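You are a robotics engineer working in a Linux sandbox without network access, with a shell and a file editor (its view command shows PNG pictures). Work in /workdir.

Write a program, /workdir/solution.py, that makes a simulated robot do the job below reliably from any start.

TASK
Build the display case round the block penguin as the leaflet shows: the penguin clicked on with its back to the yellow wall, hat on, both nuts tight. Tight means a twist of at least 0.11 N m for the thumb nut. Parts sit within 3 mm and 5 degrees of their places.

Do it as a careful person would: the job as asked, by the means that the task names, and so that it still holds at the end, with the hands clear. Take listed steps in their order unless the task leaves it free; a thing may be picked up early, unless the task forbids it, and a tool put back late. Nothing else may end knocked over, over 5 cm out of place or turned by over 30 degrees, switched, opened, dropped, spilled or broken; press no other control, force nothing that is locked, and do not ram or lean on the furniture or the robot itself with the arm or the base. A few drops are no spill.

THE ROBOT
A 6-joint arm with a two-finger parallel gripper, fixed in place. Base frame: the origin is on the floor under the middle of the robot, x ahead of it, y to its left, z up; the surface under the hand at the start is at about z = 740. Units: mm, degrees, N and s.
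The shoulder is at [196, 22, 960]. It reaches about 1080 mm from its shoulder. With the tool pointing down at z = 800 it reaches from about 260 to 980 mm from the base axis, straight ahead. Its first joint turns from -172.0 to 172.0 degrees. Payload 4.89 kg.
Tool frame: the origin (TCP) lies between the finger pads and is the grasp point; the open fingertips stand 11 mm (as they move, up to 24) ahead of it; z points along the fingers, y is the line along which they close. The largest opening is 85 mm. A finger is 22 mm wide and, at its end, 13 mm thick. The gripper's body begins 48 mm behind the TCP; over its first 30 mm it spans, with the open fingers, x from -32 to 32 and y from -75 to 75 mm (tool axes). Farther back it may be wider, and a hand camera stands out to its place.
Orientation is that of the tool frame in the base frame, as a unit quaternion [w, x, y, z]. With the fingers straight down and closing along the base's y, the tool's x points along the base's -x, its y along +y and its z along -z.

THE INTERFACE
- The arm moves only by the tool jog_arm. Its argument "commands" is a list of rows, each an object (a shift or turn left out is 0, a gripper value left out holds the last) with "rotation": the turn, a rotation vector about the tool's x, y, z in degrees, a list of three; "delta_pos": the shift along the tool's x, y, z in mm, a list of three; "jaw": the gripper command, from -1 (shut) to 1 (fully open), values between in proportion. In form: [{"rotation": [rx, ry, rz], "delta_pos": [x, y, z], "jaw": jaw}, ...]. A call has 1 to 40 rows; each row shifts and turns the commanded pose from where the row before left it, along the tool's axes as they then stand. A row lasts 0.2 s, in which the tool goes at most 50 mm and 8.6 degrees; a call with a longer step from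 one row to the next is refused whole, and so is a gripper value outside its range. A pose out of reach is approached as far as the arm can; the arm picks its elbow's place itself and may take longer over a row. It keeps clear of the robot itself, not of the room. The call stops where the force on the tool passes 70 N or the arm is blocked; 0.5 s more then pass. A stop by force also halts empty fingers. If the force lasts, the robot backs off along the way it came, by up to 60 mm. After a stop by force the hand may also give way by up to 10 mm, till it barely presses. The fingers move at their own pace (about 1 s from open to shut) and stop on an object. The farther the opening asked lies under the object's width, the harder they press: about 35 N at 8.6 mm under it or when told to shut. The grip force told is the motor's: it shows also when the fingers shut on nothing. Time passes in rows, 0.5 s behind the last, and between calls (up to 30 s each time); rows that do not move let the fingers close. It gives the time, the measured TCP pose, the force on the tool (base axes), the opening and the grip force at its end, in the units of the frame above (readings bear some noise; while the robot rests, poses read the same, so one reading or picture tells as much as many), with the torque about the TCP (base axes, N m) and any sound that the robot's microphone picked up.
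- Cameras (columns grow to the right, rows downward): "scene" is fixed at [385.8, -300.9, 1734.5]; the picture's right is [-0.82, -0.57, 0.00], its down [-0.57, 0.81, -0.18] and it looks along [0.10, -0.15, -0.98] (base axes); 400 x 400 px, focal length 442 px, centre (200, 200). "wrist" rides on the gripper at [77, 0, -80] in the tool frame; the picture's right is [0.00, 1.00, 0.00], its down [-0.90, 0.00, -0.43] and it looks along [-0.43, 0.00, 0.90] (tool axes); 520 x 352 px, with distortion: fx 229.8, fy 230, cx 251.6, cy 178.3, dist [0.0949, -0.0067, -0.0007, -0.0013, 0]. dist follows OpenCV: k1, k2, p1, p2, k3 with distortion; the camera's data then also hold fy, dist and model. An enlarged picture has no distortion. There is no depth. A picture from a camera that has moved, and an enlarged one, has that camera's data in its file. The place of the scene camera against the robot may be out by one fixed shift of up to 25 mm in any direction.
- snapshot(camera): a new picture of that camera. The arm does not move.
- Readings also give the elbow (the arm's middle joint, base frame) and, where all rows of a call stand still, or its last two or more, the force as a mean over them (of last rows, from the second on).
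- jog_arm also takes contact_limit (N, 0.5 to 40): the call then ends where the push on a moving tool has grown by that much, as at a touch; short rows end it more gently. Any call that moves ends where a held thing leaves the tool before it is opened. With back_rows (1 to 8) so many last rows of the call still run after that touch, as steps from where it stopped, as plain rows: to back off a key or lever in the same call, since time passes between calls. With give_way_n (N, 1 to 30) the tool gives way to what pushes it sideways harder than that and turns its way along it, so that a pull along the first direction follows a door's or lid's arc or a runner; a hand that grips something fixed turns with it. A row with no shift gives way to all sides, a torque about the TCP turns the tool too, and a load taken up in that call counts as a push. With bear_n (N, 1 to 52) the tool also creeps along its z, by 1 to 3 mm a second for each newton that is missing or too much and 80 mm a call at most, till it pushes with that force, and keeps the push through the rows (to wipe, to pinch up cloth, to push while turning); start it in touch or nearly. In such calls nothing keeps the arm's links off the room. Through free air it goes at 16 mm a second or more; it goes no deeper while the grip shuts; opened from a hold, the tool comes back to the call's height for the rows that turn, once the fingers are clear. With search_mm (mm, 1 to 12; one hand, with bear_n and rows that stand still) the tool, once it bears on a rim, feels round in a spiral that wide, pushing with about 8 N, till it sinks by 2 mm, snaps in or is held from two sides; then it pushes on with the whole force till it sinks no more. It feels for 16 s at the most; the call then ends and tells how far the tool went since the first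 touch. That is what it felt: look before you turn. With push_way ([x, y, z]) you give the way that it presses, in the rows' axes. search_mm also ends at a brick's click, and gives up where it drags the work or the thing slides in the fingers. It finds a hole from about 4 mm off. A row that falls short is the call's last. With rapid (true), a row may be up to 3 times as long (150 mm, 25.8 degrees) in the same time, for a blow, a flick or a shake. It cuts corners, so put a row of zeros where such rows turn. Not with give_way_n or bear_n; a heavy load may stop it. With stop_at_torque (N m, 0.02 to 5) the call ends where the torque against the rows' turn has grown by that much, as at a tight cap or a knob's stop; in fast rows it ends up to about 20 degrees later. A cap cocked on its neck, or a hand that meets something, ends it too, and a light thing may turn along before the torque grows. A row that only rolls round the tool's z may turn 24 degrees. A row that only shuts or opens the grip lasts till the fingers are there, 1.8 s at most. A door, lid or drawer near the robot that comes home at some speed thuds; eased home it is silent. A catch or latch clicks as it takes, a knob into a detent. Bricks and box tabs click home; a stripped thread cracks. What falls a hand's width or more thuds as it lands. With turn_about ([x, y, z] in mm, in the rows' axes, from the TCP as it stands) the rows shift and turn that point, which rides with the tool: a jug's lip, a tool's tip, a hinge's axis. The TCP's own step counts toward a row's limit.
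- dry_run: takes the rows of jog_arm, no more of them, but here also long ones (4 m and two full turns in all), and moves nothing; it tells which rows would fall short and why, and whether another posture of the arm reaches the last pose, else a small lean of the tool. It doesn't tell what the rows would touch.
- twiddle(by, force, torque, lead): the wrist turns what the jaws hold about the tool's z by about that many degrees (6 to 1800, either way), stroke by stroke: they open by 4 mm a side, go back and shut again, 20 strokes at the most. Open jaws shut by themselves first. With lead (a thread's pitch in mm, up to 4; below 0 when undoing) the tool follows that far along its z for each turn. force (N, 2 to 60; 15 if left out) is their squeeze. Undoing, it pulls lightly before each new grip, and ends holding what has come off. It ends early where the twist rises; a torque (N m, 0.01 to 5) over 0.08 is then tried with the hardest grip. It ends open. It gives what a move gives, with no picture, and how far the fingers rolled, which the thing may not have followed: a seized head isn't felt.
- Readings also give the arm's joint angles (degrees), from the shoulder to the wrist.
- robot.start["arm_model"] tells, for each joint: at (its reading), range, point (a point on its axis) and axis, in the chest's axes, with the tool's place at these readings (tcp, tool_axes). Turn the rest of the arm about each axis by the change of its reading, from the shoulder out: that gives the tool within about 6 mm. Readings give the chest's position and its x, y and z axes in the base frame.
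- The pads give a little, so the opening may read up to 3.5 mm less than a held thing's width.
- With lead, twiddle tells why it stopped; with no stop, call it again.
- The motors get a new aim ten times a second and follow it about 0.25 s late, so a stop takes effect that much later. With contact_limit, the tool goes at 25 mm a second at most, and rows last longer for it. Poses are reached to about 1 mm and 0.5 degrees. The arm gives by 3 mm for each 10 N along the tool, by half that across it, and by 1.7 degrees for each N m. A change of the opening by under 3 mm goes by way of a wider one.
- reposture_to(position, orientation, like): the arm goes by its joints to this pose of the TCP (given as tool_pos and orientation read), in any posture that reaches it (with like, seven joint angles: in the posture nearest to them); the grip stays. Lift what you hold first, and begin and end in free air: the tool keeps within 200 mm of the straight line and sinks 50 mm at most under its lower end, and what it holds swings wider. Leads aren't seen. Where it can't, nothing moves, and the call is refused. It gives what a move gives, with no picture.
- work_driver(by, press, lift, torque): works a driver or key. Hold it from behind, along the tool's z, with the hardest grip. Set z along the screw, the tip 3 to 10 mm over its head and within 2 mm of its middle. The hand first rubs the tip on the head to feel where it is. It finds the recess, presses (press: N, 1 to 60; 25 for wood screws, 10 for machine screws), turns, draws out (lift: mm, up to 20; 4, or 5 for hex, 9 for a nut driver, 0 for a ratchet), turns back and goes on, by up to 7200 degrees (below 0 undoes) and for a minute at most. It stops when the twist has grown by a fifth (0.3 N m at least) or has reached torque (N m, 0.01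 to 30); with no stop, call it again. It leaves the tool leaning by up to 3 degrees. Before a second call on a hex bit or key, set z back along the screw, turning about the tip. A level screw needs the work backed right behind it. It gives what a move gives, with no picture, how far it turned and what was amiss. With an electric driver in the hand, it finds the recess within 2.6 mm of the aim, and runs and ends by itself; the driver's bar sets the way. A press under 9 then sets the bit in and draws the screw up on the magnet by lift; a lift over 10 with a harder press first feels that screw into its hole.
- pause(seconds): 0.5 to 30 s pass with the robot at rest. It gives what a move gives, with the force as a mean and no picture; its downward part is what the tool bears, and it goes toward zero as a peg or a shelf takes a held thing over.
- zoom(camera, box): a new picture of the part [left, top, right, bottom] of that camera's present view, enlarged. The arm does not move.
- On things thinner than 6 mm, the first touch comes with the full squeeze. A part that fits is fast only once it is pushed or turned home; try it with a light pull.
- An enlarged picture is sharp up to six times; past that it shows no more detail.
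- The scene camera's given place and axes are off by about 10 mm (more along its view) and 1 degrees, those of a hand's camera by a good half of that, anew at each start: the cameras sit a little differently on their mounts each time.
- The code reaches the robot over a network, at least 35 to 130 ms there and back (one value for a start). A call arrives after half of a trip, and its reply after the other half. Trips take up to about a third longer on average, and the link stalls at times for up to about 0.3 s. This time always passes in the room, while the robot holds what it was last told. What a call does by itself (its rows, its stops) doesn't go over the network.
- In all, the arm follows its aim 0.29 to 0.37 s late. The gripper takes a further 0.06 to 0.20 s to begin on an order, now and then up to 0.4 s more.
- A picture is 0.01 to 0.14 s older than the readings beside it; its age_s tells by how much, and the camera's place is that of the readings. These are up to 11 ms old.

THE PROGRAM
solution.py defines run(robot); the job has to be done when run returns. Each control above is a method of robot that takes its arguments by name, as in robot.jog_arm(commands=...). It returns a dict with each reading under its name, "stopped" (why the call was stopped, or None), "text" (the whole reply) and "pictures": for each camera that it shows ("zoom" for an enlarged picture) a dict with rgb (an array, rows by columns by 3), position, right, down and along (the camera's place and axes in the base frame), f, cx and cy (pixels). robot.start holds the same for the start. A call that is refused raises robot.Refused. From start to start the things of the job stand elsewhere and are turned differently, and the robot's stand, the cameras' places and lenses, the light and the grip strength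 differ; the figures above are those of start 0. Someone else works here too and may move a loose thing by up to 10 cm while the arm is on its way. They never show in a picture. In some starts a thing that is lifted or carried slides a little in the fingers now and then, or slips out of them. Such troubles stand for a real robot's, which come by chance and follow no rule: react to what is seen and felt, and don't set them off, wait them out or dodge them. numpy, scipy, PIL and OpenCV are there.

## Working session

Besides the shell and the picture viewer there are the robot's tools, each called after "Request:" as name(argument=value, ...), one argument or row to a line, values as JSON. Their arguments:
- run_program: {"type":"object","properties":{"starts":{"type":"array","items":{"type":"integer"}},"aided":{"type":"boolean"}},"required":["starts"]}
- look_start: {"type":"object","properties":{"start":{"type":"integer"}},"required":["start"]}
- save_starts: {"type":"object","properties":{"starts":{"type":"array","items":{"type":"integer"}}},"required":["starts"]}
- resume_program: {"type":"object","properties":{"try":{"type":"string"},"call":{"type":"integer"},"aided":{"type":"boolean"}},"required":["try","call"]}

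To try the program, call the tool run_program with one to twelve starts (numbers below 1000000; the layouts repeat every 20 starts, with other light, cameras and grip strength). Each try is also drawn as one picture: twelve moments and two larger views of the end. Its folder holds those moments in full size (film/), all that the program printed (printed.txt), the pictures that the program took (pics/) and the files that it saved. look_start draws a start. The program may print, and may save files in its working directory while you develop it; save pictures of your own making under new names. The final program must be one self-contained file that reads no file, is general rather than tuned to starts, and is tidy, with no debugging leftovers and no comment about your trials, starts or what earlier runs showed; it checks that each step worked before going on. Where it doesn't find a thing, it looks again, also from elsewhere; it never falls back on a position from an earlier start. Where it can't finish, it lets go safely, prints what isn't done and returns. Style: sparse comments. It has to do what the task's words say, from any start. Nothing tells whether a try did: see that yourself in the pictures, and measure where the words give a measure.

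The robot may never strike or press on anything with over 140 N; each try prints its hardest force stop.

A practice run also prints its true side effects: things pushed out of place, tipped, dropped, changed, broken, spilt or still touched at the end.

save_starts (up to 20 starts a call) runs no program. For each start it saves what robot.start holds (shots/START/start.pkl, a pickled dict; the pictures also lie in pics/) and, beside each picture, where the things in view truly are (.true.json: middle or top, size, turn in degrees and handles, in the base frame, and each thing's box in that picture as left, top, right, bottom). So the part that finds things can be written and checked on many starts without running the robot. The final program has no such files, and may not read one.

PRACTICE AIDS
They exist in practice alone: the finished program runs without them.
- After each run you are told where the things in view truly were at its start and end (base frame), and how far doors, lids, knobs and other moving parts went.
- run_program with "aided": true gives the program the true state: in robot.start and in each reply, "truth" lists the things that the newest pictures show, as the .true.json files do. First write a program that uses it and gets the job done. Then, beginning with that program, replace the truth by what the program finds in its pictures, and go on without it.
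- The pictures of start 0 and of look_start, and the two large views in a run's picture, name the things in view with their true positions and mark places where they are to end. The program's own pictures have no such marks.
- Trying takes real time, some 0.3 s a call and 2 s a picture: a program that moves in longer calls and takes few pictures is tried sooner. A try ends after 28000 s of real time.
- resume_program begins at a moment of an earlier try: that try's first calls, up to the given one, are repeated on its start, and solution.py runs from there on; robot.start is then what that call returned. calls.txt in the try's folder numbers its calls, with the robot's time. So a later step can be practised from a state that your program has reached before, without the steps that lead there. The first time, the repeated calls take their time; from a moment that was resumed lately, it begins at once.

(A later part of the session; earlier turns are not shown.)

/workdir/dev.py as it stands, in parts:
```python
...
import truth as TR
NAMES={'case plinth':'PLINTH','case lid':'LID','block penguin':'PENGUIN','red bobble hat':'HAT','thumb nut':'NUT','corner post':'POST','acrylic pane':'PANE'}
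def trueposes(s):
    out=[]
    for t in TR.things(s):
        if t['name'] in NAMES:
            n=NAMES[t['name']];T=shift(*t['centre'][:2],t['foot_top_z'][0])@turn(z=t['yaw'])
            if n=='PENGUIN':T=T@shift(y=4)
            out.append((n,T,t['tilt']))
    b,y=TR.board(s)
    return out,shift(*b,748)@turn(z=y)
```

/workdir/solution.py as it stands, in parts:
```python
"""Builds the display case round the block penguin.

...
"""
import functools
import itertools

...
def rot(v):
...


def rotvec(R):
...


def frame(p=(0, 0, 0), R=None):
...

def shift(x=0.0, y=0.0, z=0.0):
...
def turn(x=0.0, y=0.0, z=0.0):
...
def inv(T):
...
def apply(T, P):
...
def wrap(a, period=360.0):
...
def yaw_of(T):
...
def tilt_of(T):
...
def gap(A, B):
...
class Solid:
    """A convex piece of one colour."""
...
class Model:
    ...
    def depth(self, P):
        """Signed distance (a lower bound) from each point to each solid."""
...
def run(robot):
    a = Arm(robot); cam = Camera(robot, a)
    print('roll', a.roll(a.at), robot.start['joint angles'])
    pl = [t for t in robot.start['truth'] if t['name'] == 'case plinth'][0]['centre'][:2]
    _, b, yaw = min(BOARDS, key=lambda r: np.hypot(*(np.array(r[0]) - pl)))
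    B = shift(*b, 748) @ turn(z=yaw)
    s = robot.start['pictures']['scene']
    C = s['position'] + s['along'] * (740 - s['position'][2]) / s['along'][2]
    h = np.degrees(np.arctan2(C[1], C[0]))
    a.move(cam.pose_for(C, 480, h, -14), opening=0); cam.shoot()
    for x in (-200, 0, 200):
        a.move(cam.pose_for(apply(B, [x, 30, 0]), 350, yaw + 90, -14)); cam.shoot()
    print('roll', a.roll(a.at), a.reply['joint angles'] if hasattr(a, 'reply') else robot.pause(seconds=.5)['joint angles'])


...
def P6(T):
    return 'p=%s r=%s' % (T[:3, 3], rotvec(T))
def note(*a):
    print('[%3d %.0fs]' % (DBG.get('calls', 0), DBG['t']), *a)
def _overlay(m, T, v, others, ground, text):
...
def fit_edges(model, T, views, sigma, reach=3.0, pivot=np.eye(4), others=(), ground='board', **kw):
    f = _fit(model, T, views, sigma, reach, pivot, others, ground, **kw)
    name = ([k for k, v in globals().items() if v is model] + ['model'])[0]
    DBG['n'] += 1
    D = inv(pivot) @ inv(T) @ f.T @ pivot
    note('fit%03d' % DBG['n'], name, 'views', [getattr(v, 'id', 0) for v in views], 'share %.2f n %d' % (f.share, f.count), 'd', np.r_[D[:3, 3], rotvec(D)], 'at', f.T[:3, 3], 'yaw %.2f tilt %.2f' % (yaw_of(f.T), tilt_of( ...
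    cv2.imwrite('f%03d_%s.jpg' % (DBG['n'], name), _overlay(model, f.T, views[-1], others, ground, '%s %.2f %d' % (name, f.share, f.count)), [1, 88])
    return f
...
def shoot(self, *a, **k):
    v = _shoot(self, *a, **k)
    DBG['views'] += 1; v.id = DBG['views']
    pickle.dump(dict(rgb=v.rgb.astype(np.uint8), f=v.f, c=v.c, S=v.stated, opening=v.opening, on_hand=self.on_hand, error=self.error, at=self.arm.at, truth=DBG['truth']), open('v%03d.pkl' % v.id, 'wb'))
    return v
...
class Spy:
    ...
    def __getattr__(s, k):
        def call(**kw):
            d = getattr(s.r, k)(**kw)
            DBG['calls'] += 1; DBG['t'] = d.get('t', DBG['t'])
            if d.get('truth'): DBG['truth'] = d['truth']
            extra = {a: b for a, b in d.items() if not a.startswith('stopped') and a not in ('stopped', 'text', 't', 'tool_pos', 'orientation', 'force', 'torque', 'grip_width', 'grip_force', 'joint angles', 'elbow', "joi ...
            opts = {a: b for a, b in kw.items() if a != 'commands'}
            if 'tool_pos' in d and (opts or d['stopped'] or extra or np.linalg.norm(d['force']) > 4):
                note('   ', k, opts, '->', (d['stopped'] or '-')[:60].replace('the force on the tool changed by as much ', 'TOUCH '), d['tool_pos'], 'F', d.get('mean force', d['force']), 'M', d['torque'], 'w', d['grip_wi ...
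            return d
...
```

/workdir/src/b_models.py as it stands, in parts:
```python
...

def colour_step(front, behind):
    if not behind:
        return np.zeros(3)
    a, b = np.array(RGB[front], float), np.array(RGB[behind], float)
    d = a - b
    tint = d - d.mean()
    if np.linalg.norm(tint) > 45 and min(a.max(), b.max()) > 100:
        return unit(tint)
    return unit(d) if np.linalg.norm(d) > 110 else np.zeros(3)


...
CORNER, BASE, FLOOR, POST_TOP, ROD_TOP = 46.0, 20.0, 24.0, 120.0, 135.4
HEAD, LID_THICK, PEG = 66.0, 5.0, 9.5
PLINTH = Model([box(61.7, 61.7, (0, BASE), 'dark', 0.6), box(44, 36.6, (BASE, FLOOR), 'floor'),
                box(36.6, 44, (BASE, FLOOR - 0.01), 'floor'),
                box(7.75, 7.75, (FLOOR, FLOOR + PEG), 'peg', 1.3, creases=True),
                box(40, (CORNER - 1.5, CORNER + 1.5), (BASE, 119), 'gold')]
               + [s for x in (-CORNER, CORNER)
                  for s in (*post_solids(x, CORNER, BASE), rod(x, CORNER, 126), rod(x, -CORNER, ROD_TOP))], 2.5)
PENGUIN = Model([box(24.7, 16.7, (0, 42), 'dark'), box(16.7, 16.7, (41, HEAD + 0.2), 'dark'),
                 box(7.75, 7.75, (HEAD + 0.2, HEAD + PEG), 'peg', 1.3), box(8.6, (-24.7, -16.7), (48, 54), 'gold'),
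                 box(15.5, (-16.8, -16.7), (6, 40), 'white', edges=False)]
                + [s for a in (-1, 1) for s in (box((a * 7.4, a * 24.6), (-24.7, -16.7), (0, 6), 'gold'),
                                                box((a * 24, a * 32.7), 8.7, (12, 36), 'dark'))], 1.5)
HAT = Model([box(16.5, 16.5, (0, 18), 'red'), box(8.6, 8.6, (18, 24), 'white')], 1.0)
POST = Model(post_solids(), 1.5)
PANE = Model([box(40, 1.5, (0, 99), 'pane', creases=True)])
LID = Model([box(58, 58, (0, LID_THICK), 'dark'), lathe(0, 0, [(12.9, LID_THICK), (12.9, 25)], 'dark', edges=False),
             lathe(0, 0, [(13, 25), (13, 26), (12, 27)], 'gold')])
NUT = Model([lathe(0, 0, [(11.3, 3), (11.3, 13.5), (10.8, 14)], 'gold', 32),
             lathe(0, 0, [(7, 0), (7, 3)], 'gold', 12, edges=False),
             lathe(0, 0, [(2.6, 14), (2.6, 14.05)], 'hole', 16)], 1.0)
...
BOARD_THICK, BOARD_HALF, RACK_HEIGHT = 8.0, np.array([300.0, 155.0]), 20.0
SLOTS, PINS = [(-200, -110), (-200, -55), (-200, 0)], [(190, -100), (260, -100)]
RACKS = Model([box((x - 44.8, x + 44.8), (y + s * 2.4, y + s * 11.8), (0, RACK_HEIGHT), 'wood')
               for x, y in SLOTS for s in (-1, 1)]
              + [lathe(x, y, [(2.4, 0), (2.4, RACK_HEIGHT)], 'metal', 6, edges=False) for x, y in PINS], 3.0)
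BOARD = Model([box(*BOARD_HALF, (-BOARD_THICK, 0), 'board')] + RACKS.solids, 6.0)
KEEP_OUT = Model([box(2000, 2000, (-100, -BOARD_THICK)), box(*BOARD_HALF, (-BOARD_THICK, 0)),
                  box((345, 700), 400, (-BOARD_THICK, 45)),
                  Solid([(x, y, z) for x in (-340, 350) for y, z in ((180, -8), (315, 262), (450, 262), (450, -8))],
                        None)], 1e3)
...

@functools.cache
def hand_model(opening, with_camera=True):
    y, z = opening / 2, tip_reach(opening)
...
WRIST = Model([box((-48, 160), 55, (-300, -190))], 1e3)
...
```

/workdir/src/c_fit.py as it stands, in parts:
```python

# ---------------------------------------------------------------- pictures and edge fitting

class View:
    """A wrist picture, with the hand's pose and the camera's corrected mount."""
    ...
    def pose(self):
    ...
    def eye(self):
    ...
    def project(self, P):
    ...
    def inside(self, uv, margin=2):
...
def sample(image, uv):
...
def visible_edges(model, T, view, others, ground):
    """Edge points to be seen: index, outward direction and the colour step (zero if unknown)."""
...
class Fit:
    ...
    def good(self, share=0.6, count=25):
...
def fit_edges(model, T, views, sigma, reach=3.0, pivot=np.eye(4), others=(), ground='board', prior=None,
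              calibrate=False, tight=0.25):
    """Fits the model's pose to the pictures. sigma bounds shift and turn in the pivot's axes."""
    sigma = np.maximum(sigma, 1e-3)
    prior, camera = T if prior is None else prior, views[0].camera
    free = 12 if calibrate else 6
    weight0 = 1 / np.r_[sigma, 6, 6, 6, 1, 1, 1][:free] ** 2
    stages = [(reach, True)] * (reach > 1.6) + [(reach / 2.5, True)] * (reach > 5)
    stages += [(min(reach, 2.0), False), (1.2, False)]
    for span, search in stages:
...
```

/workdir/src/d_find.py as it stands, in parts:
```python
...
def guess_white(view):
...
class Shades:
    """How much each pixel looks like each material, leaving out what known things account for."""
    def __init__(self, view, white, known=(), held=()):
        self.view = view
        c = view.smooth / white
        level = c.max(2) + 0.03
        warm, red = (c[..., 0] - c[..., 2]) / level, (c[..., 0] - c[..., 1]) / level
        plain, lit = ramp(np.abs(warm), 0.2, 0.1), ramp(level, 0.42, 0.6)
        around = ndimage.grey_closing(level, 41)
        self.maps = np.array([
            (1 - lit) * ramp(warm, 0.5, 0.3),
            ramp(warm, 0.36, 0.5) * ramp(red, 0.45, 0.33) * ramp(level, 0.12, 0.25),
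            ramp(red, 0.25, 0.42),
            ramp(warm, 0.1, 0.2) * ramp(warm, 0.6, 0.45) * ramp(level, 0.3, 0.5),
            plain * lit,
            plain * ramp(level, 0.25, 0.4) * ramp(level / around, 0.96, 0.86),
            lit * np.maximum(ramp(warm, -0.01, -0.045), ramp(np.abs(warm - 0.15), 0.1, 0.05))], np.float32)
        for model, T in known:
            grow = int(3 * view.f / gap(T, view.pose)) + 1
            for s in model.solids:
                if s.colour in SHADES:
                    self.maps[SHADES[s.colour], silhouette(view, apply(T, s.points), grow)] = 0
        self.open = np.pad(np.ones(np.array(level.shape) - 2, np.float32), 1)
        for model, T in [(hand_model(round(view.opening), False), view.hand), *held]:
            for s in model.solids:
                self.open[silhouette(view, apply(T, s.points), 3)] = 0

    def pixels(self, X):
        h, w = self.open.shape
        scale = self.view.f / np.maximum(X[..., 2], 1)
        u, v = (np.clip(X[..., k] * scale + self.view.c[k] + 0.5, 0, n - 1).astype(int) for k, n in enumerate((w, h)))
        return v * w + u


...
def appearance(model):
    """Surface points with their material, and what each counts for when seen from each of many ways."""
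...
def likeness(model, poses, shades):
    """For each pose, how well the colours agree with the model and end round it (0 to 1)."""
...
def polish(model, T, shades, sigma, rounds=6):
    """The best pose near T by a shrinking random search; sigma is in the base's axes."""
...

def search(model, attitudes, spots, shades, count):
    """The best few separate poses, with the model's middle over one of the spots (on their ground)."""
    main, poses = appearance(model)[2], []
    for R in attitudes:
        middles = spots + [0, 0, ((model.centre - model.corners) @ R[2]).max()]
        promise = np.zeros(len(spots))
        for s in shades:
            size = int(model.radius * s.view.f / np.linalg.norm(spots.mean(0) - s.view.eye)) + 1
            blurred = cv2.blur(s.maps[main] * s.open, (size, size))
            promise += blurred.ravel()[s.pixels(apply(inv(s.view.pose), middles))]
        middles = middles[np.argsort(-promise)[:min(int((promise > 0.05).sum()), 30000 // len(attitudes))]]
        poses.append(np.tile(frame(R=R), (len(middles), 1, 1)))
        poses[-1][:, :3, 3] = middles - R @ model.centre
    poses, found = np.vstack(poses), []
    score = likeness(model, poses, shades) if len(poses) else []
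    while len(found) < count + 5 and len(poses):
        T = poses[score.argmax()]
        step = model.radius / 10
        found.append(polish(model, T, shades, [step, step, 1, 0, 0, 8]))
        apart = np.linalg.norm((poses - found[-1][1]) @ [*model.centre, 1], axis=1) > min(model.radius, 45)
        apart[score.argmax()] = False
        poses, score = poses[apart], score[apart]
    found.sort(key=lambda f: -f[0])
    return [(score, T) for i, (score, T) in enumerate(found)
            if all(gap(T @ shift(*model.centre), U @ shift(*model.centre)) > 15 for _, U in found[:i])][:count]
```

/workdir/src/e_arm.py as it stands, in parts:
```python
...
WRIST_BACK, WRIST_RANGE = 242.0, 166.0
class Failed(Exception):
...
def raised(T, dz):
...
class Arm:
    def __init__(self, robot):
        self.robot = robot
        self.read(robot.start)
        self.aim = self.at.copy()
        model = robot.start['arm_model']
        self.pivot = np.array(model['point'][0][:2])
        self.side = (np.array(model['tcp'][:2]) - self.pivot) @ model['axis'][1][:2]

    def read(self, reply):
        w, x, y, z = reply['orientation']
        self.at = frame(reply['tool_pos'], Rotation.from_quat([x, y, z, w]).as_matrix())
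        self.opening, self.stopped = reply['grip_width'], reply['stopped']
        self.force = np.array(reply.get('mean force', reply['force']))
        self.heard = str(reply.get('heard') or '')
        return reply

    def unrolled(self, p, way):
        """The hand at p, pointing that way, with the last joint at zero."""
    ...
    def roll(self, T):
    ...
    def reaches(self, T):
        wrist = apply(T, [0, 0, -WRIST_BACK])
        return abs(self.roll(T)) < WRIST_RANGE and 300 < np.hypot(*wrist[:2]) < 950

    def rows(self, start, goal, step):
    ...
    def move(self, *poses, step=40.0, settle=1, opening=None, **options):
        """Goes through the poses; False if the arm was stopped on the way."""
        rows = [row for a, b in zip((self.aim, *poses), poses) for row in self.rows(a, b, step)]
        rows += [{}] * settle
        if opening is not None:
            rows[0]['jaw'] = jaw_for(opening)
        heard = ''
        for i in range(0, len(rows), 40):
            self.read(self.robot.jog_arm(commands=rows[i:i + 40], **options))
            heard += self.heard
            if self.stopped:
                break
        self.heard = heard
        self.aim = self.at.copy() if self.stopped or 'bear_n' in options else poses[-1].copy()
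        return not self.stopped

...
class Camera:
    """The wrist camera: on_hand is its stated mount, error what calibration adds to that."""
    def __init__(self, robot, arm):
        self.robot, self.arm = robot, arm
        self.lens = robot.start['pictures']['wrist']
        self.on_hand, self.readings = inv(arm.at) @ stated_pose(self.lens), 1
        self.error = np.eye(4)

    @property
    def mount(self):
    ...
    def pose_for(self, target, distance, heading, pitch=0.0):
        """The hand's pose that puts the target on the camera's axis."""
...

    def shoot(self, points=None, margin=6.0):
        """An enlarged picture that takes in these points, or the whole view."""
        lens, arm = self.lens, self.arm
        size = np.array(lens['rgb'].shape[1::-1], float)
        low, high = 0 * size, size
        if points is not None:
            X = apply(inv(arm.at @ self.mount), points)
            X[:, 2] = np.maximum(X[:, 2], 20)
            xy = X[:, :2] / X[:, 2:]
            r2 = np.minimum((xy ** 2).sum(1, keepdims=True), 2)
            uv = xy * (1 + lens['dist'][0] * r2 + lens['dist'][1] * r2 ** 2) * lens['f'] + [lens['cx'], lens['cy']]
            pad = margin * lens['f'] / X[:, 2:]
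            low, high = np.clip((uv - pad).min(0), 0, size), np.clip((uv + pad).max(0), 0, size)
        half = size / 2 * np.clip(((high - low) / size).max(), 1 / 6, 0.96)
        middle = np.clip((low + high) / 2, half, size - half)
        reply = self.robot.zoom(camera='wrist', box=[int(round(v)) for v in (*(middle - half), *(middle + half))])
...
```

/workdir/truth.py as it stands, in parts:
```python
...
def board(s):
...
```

```bash
cd /workdir; python3 - <<'E'
p='src/a_geom.py'; s=open(p).read()
s=s.replace("import functools\n","import copy\nimport functools\n")
open(p,'w').write(s)
p='src/b_models.py'; s=open(p).read()
s=s.replace("def colour_step(","@functools.cache\ndef colour_step(")
open(p,'w').write(s)
p='src/d_find.py'; s=open(p).read()
i=s.index("def search(")
s=s[:i]+'''def search(model, attitudes, spots, shades, count, tilt=0.0):
    """The best few different poses, with the model's middle over one of the spots (on their ground)."""
    main, poses = appearance(model)[2], []
    for R in attitudes:
        middles = spots + [0, 0, ((model.centre - model.corners) @ R[2]).max()]
        promise = np.zeros(len(spots))
        for s in shades:
            size = int(model.radius * s.view.f / np.linalg.norm(spots.mean(0) - s.view.eye)) + 1
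            promise += s.blurred(main, size)[s.pixels(apply(inv(s.view.pose), middles))]
        middles = middles[np.argsort(-promise)[:min(int((promise > 0.05).sum()), 30000 // len(attitudes))]]
        poses.append(np.tile(frame(R=R), (len(middles), 1, 1)))
        poses[-1][:, :3, 3] = middles - R @ model.centre
    poses, found, step = np.vstack(poses), [], model.radius / 10
    score = likeness(model, poses, shades) if len(poses) else []
    while len(found) < count and len(poses):
        T = poses[score.argmax()]
        found.append(polish(model, T, shades, [step, step, 1 + tilt / 6, tilt, tilt, 8]))
        apart = np.linalg.norm((poses - T) @ [*model.centre, 1], axis=1) > 0.6 * model.radius
        apart |= (poses[:, :3, :3] * T[:3, :3]).sum((1, 2)) < 2.7
        poses, score = poses[apart], score[apart]
    return sorted(found, key=lambda f: -f[0])
'''
s=s.replace('''    def pixels(self, X):''','''    def blurred(self, shade, size):
        if (shade, size) not in self.blurs:
            self.blurs[shade, size] = cv2.blur(self.maps[shade] * self.open, (size, size)).ravel()
        return self.blurs[shade, size]

    def pixels(self, X):''')
s=s.replace("        self.view = view\n        c = view.smooth","        self.view, self.blurs = view, {}\n        c = view.smooth")
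open(p,'w').write(s)
p='src/e_arm.py'; s=open(p).read()
s=s.replace("""        self.side = (np.array(model['tcp'][:2]) - self.pivot) @ model['axis'][1][:2]
""","""        self.side = (np.array(model['tcp'][:2]) - self.pivot) @ model['axis'][1][:2]
        self.shoulder_height = robot.start['chest position'][2]
""")
s=s.replace("""        wrist = apply(T, [0, 0, -WRIST_BACK])
        return abs(self.roll(T)) < WRIST_RANGE and 300 < np.hypot(*wrist[:2]) < 950
""","""        wrist = apply(self.unrolled(T[:3, 3], T[:3, 2]), [100, 0, -WRIST_BACK])
        out = np.sqrt(max(((wrist[:2] - self.pivot) ** 2).sum() - self.side ** 2, 0))
        return abs(self.roll(T)) < WRIST_RANGE and out > 130 and np.hypot(out, wrist[2] - self.shoulder_height) < 790
""")
s=s.replace("""        self.error = np.eye(4)

""","""        self.error, self.blank = np.eye(4), View(self.lens, self, arm.opening)

""")
s=s.replace("""    def shoot(self, points=None""","""    def preview(self, hand, opening):
        view = copy.copy(self.blank)
        view.stated, view.opening = hand @ self.on_hand, opening
        return view

    def shoot(self, points=None""")
open(p,'w').write(s)
E
cat > src/f_bench.py <<'E'


# ---------------------------------------------------------------- keeping track of what is where

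ALOFT, OPEN = 175.0, 85
SYMMETRY = {PLINTH: 360, PENGUIN: 360, HAT: 90, POST: 90, PANE: 180, LID: 90, NUT: 15}
FACES = [rot(v) for v in ([0, 0, 0], [90, 0, 0], [-90, 0, 0], [0, 90, 0], [0, -90, 0], [180, 0, 0])]
RESTS = {PLINTH: [], PENGUIN: [1, 2, 3, 4, 5], HAT: [1, 5], POST: [1], PANE: [1], LID: [5], NUT: [1, 5]}


def attitudes(model, fallen):
    """The ways the model may stand, and with fallen also lie."""
    return ([rot([0, 0, yaw]) for yaw in range(0, SYMMETRY[model], 15)]
            + [rot([0, 0, yaw]) @ FACES[k] for k in RESTS[model] * fallen for yaw in range(0, 360, 15)])


def level_pivot(model, T):
    """The model's middle with the base's axes, in the model's frame."""
    return inv(T) @ shift(*apply(T, model.centre))


class Part:
    def __init__(self, name, model, seat=None, entry=0.0):
        """seat is its place on the plinth, entry the height above that at which it engages."""
        self.name, self.model, self.seat, self.entry = name, model, seat, entry
        self.T, self.placed, self.fallen = None, False, False


class Bench:
    def __init__(self, robot):
        self.robot, self.arm = robot, Arm(robot)
        self.camera = Camera(robot, self.arm)
        self.plinth = Part('plinth', PLINTH)
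        sides = dict(left=-CORNER, right=CORNER)
        self.parts = [
            Part('penguin', PENGUIN, shift(z=FLOOR), PEG), Part('hat', HAT, shift(z=FLOOR + HEAD), PEG),
            *[Part(f'{side} post', POST, shift(x, -CORNER, BASE), ROD_TOP - BASE) for side, x in sides.items()],
            *[Part(f'{side} pane', PANE, shift(x, 0, BASE) @ turn(z=90), POST_TOP - BASE) for side, x in sides.items()],
            Part('front pane', PANE, shift(0, -CORNER, BASE), POST_TOP - BASE),
            Part('lid', LID, shift(z=POST_TOP), ROD_TOP - POST_TOP),
            *[Part(f'{side} nut', NUT, shift(x, -CORNER, LID_TOP), ROD_TOP - LID_TOP) for side, x in sides.items()]]
        self.board = self.white = None
        self.held = self.hold = None

    def things(self, *without):
        return [(RACKS, self.board)] + [(p.model, p.T) for p in (self.plinth, *self.parts)
                                        if p.T is not None and p is not self.held and p not in without]

    def load(self, hand):
        return [(self.held.model, hand @ self.hold)] if self.held else []

    def blockers(self, hand, *without):
        return [t for t in self.things(*without) + self.load(hand) * (self.held not in without) if t[0] is not PANE]

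    def set_pose(self, part, T):
        if part is self.plinth and part.T is not None:
            for p in self.parts:
                if p.placed:
                    p.T = T @ inv(part.T) @ p.T
        part.T = T

    def stations(self, model):
        return [self.board @ shift(*p) for p in {POST: PINS, PANE: SLOTS}.get(model, [])]

    # ------------------------------------------------------------ getting about

    def aloft(self, T, extra=0.0):
        lowest = min(apply(U, m.corners)[:, 2].min() for m, U in [(hand_model(0), T), *self.load(T)])
        return raised(T, max(0, self.board[2, 3] + ALOFT + extra - lowest))

    def possible(self, T, opening):
        """Whether the arm reaches the pose and keeps off the table and what stands round the board."""
        wrist = self.arm.unrolled(T[:3, 3], T[:3, 2])
        P = np.vstack([apply(T, hand_model(opening).skin), apply(wrist, WRIST.corners)])
        return self.arm.reaches(T) and (KEEP_OUT.depth(apply(inv(self.board), P)).min(0) > [2.3, 2.3, 5, 10]).all()

    def travel(self, goal, opening=None):
        arm = self.arm
        extra = 25.0 * (arm.aim[:3, 2] @ goal[:3, 2] < 0.9 and self.held is not None)
        up, over = self.aloft(arm.aim, extra), self.aloft(goal, extra)
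        if not (arm.move(up, step=20, settle=0) and arm.move(over, settle=3, opening=opening)
                and (gap(over, goal) < 0.1 or arm.move(goal, step=5, contact_limit=8))):
            raise Failed(arm.stopped)

    def view_pose(self, target, heading, pitch, distance=200.0):
        T = self.camera.pose_for(target, distance, heading, pitch)
        way = (T @ self.camera.mount)[:3, 2]
        return shift(*way * (self.aloft(T)[2, 3] - T[2, 3] + 0.2) / way[2]) @ T

    def look(self, T, points=None, margin=6.0):
        self.travel(T, None if self.held else OPEN)
        return self.camera.shoot(points, margin)

    def sight(self, hand, opening, model, T, others):
        return len(visible_edges(model, T, self.camera.preview(hand, opening), others, 'board')[0])

    def close_views(self, part, T, margin):
        """Two pictures of the part from ways that differ and are little hidden."""
        middle, opening = apply(T, part.model.centre), round(self.arm.opening) if self.held else OPEN
        poses = [self.view_pose(middle, heading, pitch) for heading in range(0, 360, 30) for pitch in (-14, 6)]
        poses = [U for U in poses if self.possible(U, opening)]
        seen = np.array([self.sight(U, opening, part.model, T, self.blockers(U, part)) for U in poses], float)
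        views = []
        while len(views) < 2 and poses:
            rolls = np.array([abs(self.arm.roll(U) - self.arm.roll(self.arm.aim)) for U in poses])
            views.append(self.look(poses[np.argmax(seen * (1 - rolls / 900))], apply(T, part.model.corners), margin))
            other = [(U @ self.camera.mount)[:3, 2] @ views[-1].pose[:3, 2] < 0.88 for U in poses]
            poses, seen = list(itertools.compress(poses, other)), seen[other]
        if not views:
            raise Failed(f'the {part.name} is out of reach')
        return views

    # ------------------------------------------------------------ finding things

    def find_board(self):
        scene, level = self.robot.start['pictures']['scene'], 748.0
        middle = scene['position'] + scene['along'] * (level - scene['position'][2]) / scene['along'][2]
        heading = np.degrees(np.arctan2(middle[1], middle[0]))
        for aside in (0, 200, -200):
            target = apply(shift(*middle) @ turn(z=heading), [-50, aside, 0])
            self.arm.move(self.camera.pose_for(target, 480, heading, -14), settle=3, opening=OPEN)
            view = self.camera.shoot()
            score, self.board = find_board(Shades(view, guess_white(view)), target)
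            if score > 0.3:
                spots = view.project(apply(self.board, lattice(range(-280, 281, 20), range(-140, 141, 20))))
                self.white = np.median(sample(view.smooth, spots)[view.inside(spots)], axis=0)
                views = self.wide_views(0)
                fit = fit_edges(BOARD, self.board, views, [10, 10, 8, 0, 0, 2], 20, ground='wood')
                self.board = fit_edges(BOARD, fit.T, views, [4, 4, 4, 0, 0, 1], 8, ground='wood').T
                if fit.good(0.35):
                    return views
        raise Failed('the work board was not found')

    def wide_views(self, attempt):
        heading, y = [(90, 40), (-60, -30), (-120, -30), (30, 0), (150, 0)][attempt % 5]
        views = []
        for x in (-200, 0, 200):
            poses = [self.view_pose(apply(self.board, [x, y, 0]), yaw_of(self.board) + h, -14, 350)
                     for h in (heading, heading + 30, heading - 30, 90)]
            views += [self.look(T) for T in poses if self.possible(T, OPEN) and len(views) < x // 200 + 2]
        return views

    def spots(self, xs, ys):
        """Points of a lattice in the board's frame, on the board or on the table beside it."""
        P = lattice(xs, ys).reshape(-1, 3)
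        P[(np.abs(P[:, :2]) > BOARD_HALF).any(1), 2] = -BOARD_THICK
        return apply(self.board, P)

    def shades(self, views, known):
        return [Shades(v, self.white, known, self.load(v.hand)) for v in views]

    def shape(self, part):
        """The part's model; for the plinth, with what is already on it."""
        on = [p for p in self.parts if p.placed and p.model is not PANE and part is self.plinth]
        solids = [Solid(apply(p.seat, s.points), s.colour) for p in on for s in p.model.solids]
        return Model(part.model.solids + solids, 1e3) if on else part.model

    def survey(self, views, missing=None):
        """Searches the pictures for every loose part that is not where it was."""
        loose = [p for p in (self.plinth, *self.parts) if not p.placed and p is not self.held]
        loose.sort(key=lambda p: -p.model.radius)
        known, lost = [], []
        for part in loose:
            model, faint = self.shape(part), part.model in (POST, PANE)
            if part.T is not None and part is not missing and (
                    faint or likeness(model, part.T[None], self.shades(views, known))[0] > 0.6):
                known.append((model, part.T))
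            else:
                lost.append((part, model))
        for part, model in lost:
            step = model.radius / 4.5
            spots = self.spots(np.arange(-380, 361, step), np.arange(-210, 231, step))
            found = search(model, attitudes(part.model, part.fallen), spots, self.shades(views, known), 8)
            if found and found[0][0] > 0.3:
                self.set_pose(part, found[0][1])
                known.append((model, part.T))

    def rest(self, model, T):
        """The pose laid flat on the board or the table if it is nearly so, else None."""
        up = T[:3, np.abs(T[2, :3]).argmax()]
        middle, lean = shift(*apply(T, model.centre)), np.degrees(np.cross(up * np.sign(up[2]), [0, 0, 1]))
        T = middle @ turn(*lean) @ inv(middle) @ T
        height = apply(T, model.corners)[:, 2].min() - self.board[2, 3]
        height += BOARD_THICK * (height < -BOARD_THICK / 2)
        return raised(T, -height) if np.linalg.norm(lean) < 3.5 and abs(height) < 2.5 else None

    def measure(self, part, starts, views):
        """The best edge fit from any of these poses."""
        model, others, fits = part.model, self.blockers(views[0].hand, part, self.held), []
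        for T in starts:
            pivot = level_pivot(model, T)
            fit = fit_edges(model, T, views, [3, 3, 2, 3, 3, 4], 5, pivot, others)
            fits.append(fit_edges(model, fit.T, views, [1, 1, 1, 2, 2, 2], 2, pivot, others))
        fit = max(fits, key=lambda f: f.count * f.share)
        flat = self.rest(model, fit.T)
        if flat is not None and not (model is PANE and tilt_of(flat) < 45):
            fit = fit_edges(model, flat, views, [1, 1, 0.3, 0, 0, 2], 2, level_pivot(model, flat), others)
        return fit

    def examine(self, part):
        """Looks closely where the part is thought to be; True if it is there."""
        views = self.close_views(part, part.T, 22)
        fit = self.measure(part, [part.T], views)
        if not fit.good(0.8) or part.model is PENGUIN:
            model, x, y = self.shape(part), *apply(inv(self.board) @ part.T, part.model.centre)[:2]
            near = np.arange(-2, 2.1, 0.25) * 14
            shades = self.shades(views, self.things(part, *(self.parts if part is self.plinth else [])))
            found = search(model, attitudes(part.model, part.fallen), self.spots(x + near, y + near), shades, 5, 8)
            fit = self.measure(part, [fit.T] + [T for _, T in found], views)
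        if fit.good(0.5):
            self.set_pose(part, fit.T)
        return fit.good(0.5)

    def locate(self, part):
        for attempt in range(5):
            if part.T is not None and self.examine(part):
                return
            part.fallen |= attempt > 1
            self.survey(self.wide_views(attempt), part)
        raise Failed(f'the {part.name} was not found')

    def calibrate(self, wide):
        """Corrects the camera's mount from pictures of the plinth taken in many attitudes."""
        plinth, views = self.plinth, []
        middle = apply(plinth.T, [0, 0, 55])
        outward = np.degrees(np.arctan2(middle[1], middle[0]))
        for heading, pitch, aside in ((0, 22, 0), (0, -26, 0), (-80, -22, 90), (-80, 12, -70), (-150, -5, 0),
                                      (80, -22, -90), (100, 12, 50)):
            poses = [self.aloft(self.view_pose(middle, outward + heading + h, pitch) @ shift(y=aside))
                     for h in (0, 25, -25, 50, -50)]
            poses = [T for T in poses if self.possible(T, OPEN)]
            views += [self.look(T, apply(plinth.T, PLINTH.corners), 18) for T in poses[:1]]
        others = self.blockers(None, plinth)
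        T = fit_edges(PLINTH, plinth.T, views, [6, 6, 8, 0, 0, 4], 14, others=others).T
        for reach in (12, 6, 3):
            fit = fit_edges(PLINTH, T, views, [6, 6, 8, 0, 0, 3], reach, others=others, calibrate=True)
            T = fit.T
        if not fit.good(0.6, 500):
            self.camera.error = np.eye(4)
            return False
        plinth.T, self.board[2, 3] = T, T[2, 3]
        for reach in (12, 4):
            self.board = fit_edges(BOARD, self.board, wide, [5, 5, 0, 0, 0, 1], reach, ground='wood').T
        return True

    def take_stock(self):
        views = self.find_board()
        for attempt in range(1, 5):
            self.survey(views, self.plinth)
            if self.plinth.T is not None and self.calibrate(views):
                break
            views = self.wide_views(attempt)
        else:
            raise Failed('the plinth was not found')
        for model in (POST, PANE):
            for part, T in zip([p for p in self.parts if p.model is model], self.stations(model)):
                part.T = T
        for part in self.parts:
            part.T = part.T if part.model in (POST, PANE) else None
        self.survey(views)
E
sed -i 's/^HEAD, LID_THICK, PEG = 66.0, 5.0, 9.5/HEAD, PEG, LID_THICK, LID_TOP = 66.0, 9.5, 5.0, 125.0/' src/b_models.py
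cat > dbg.py <<'E'


# ======== debug hooks
import pickle, time, traceback
np.set_printoptions(precision=2, suppress=True, linewidth=200)
DBG = dict(n=0, views=0, truth=None, t=0, calls=0, fits=[])
LOG = open('log.txt', 'w')
TRUE_NAMES = dict(PLINTH='case plinth', LID='case lid', PENGUIN='block penguin', HAT='red bobble hat', NUT='thumb nut', POST='corner post', PANE='acrylic pane')
def P6(T):
    return 'p=%s r=%s' % (T[:3, 3], rotvec(T))
def note(*a):
    print('[%3d %.0fs]' % (DBG['calls'], DBG['t']), *a, file=LOG, flush=True)
def _name(model):
    return ([k for k, v in globals().items() if v is model] + ['model'])[0]
def _versus(model, T, truth):
    ts = [t for t in truth or [] if t['name'] == TRUE_NAMES.get(_name(model))]
    if not ts: return ''
    C = apply(T, model.corners); c = apply(T, model.centre)
    t = min(ts, key=lambda t: np.linalg.norm(t['centre'] - c))
    return 'ERR %s low %.1f yaw %.0f tilt %s' % ((c - t['centre']).round(1), C[:, 2].min() - t['foot_top_z'][0], wrap(yaw_of(T) - t['yaw'], SYMMETRY[model]), t['tilt'])
def _overlay(m, T, v, others, ground, text):
    im = cv2.resize(v.rgb[:, :, ::-1].astype(np.uint8), None, fx=1.5, fy=1.5, interpolation=cv2.INTER_CUBIC)
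    i, o, st = visible_edges(m, T, v, others, ground)
    for u, k in zip(v.project(apply(T, m.samples[i, :3])), st.any(1)):
        cv2.circle(im, tuple(np.rint(((u + .5) * 1.5 - .5) * 8).astype(int)), 7, (0, 255, 0) if k else (255, 0, 255), -1, cv2.LINE_AA, 3)
    cv2.putText(im, text, (3, im.shape[0] - 6), 0, 0.5, (0, 0, 255), 1)
    return im
def _report(tag, model, T0, f, views, others=(), ground='board'):
    DBG['n'] += 1; name = _name(model); D = inv(T0) @ f.T
    note('f%03d' % DBG['n'], tag, name, 'v', [v.id for v in views], '%.2f n%d' % (f.share, f.count), 'd', np.r_[D[:3, 3], rotvec(D)].round(1), 'at', f.T[:3, 3].round(1), 'yaw %.1f tilt %.1f' % (yaw_of(f.T), tilt_of(f.T)), _versus(model, f.T, views[-1].truth))
    cv2.imwrite('f%03d_%s.jpg' % (DBG['n'], name), _overlay(model, f.T, views[-1], others, ground, '%s %s %.2f %d' % (tag, name, f.share, f.count)), [1, 85])
_fit = fit_edges
def fit_edges(model, T, views, sigma, reach=3.0, pivot=np.eye(4), others=(), ground='board', **kw):
    f = _fit(model, T, views, sigma, reach, pivot, others, ground, **kw)
    if DBG.get('group') is None: _report('fit', model, T, f, views, others, ground)
    else: DBG['group'].append((f, (model, T, f, views, others, ground)))
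    return f
def _grouped(cls, name):
    inner = getattr(cls, name)
    def outer(self, *a, **k):
        DBG['group'] = g = []
        try: f = inner(self, *a, **k)
        finally: DBG['group'] = None
        for x, args in g:
            if x is f: _report(name, args[0], g[0][1][1], *args[2:])
        if name == 'check_hold': note('      shares', ' '.join('%.2f/%d' % (x.share, x.count) for x, _ in g))
        return f
    setattr(cls, name, outer)
def _traced(cls, name):
    inner = getattr(cls, name)
    def outer(self, *a, **k):
        note('>', name, *[x.name for x in a if isinstance(x, Part)]); t = time.process_time()
        try: r = inner(self, *a, **k)
        except Failed as e:
            note('< FAILED', name, e); raise
        if name == 'survey':
            for p in (self.plinth, *self.parts):
                if p.T is not None and not p.placed and p.model not in (POST, PANE): note('   ', p.name, p.T[:3, 3].round(), round(yaw_of(p.T)), round(tilt_of(p.T)), _versus(p.model, p.T, sum([v.truth or [] for v in a[0]], [])))
        if name == 'calibrate': note('    camera', P6(self.camera.error), r)
        if name == 'plan' and r: note('    grasp', {k: (v if np.isscalar(v) else P6(v)) for k, v in vars(r).items() if v is not None})
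        if time.process_time() - t > 3: note('<', name, 'cpu %.1f' % (time.process_time() - t))
        pickle.dump(dict(board=self.board, white=self.white, error=self.camera.error, parts={p.name: (p.T, p.placed) for p in (self.plinth, *self.parts)}), open('s%03d.pkl' % DBG['views'], 'wb'))
        return r
    setattr(cls, name, outer)
_top = globals().get('Job', Bench)
for _n in ('measure', 'check_hold'):
    if hasattr(_top, _n): _grouped(_top, _n)
for _n in ('survey', 'calibrate', 'examine', 'plan', 'pick', 'insert', 'set_down', 'tighten', 'release', 'inspect', 'recover', 'review'):
    if hasattr(_top, _n): _traced(_top, _n)
_search = search
def search(model, *a, **k):
    r = _search(model, *a, **k); note('      search', _name(model), ' '.join('%.2f' % s for s, _ in r)); return r
_shoot = Camera.shoot
def shoot(self, *a, **k):
    v = _shoot(self, *a, **k)
    DBG['views'] += 1; v.id = DBG['views']; v.truth = DBG['truth']
    pickle.dump(dict(rgb=v.rgb.astype(np.uint8), f=v.f, c=v.c, S=v.stated, opening=v.opening, on_hand=self.on_hand, error=self.error, at=self.arm.at, truth=DBG['truth']), open('v%03d.pkl' % v.id, 'wb'))
    return v
Camera.shoot = shoot
class Spy:
    def __init__(s, r):
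        s.r = r; s.start = r.start; s.Refused = r.Refused; DBG['truth'] = r.start.get('truth')
    def __getattr__(s, k):
        def call(**kw):
            d = getattr(s.r, k)(**kw)
            DBG['calls'] += 1; DBG['t'] = d.get('t', DBG['t'])
            if d.get('truth'): DBG['truth'] = d['truth']
            extra = {a: b for a, b in d.items() if not a.startswith('stopped') and a not in ('stopped', 'text', 't', 'tool_pos', 'orientation', 'force', 'torque', 'grip_width', 'grip_force', 'joint angles', 'elbow', "joints allow a turn about the tool's z of", 'chest position', 'chest axes', 'truth', 'pictures', 'mean force')}
            opts = {a: b for a, b in kw.items() if a != 'commands'}
            if 'tool_pos' in d and (k not in ('jog_arm', 'zoom') or d['stopped'] or extra or np.linalg.norm(d['force']) > 4):
                note('   ', k, opts, '->', 'TOUCH' if 'changed by as much' in (d['stopped'] or '') else d['stopped'], d['tool_pos'], 'F', d.get('mean force', d['force']), 'M', d['torque'], 'w', d['grip_width'], d['grip_force'], extra or '')
            return d
        return call
_run = run
def run(robot):
    t, w = time.process_time(), time.time()
    try:
        _run(Spy(robot))
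    except Exception:
        note(traceback.format_exc()); raise
    finally:
        print('cpu %.0f wall %.0f pics %d' % (time.process_time() - t, time.time() - w, DBG['views']))
E
cat > t9.py <<'E'


def run(robot):
    b = Bench(robot)
    b.take_stock()
    for p in b.parts:
        if p.name not in ('right post', 'right pane'):
            if p.T is None or not b.examine(p): print('missed', p.name)
E
cat src/a_geom.py src/b_models.py src/c_fit.py src/d_find.py src/e_arm.py src/f_bench.py t9.py dbg.py > solution.py; python3 -c "import solution"
```

```text
(no output)
```

Request:
run_program(
  starts=[26],
  aided=true,
)

```text
start 26: the program ran to its end; ended at 317 s after 151 calls; force stops 0; side effects: none; picture: runs/016_start26/film.png
truly, at the start (base frame, mm): case plinth middle [570.0, -435.0, 815.0], turned -143.0 degrees; corner post middle [354.0, -562.0, 798.0], turned -137.0 degrees; corner post middle [303.0, -609.0, 798.0], turned -137.0 degrees; acrylic pane middle [635.0, -291.0, 797.0], turned -137.0 degrees; acrylic pane middle [672.0, -331.0, 797.0], turned -137.0 degrees; acrylic pane middle [710.0, -372.0, 797.0], turned -137.0 degrees; case lid middle [493.0, -689.0, 761.0], turned 57.0 degrees; block penguin middle [269.0, -657.0, 782.0], turned -49.0 degrees; red bobble hat middle [428.0, -406.0, 758.0], turned 7.0 degrees; thumb nut middle [753.0, -409.0, 755.0], turned -50.0 degrees; thumb nut middle [598.0, -598.0, 755.0], turned -85.0 degrees
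truly, at the end (base frame, mm): case plinth middle [570.0, -435.0, 815.0], turned -143.0 degrees; corner post middle [354.0, -562.0, 798.0], turned -137.0 degrees; corner post middle [303.0, -609.0, 798.0], turned -137.0 degrees; acrylic pane middle [635.0, -291.0, 797.0], turned -137.0 degrees; acrylic pane middle [672.0, -331.0, 797.0], turned -137.0 degrees; acrylic pane middle [710.0, -372.0, 797.0], turned -137.0 degrees; case lid middle [493.0, -689.0, 761.0], turned 57.0 degrees; block penguin middle [269.0, -657.0, 782.0], turned -49.0 degrees; red bobble hat middle [428.0, -406.0, 758.0], turned 7.0 degrees; thumb nut middle [753.0, -409.0, 755.0], turned -50.0 degrees; thumb nut middle [598.0, -598.0, 755.0], turned -85.0 degrees; case work board middle [562.0, -506.0, 754.0], turned -137.0 degrees; crumpled yellow t-shirt middle [1107.0, -505.0, 767.0]; case leaflet middle [743.0, -758.0, 873.0], turned -134.0 degrees
missed penguin
cpu 98 wall 230 pics 51
```

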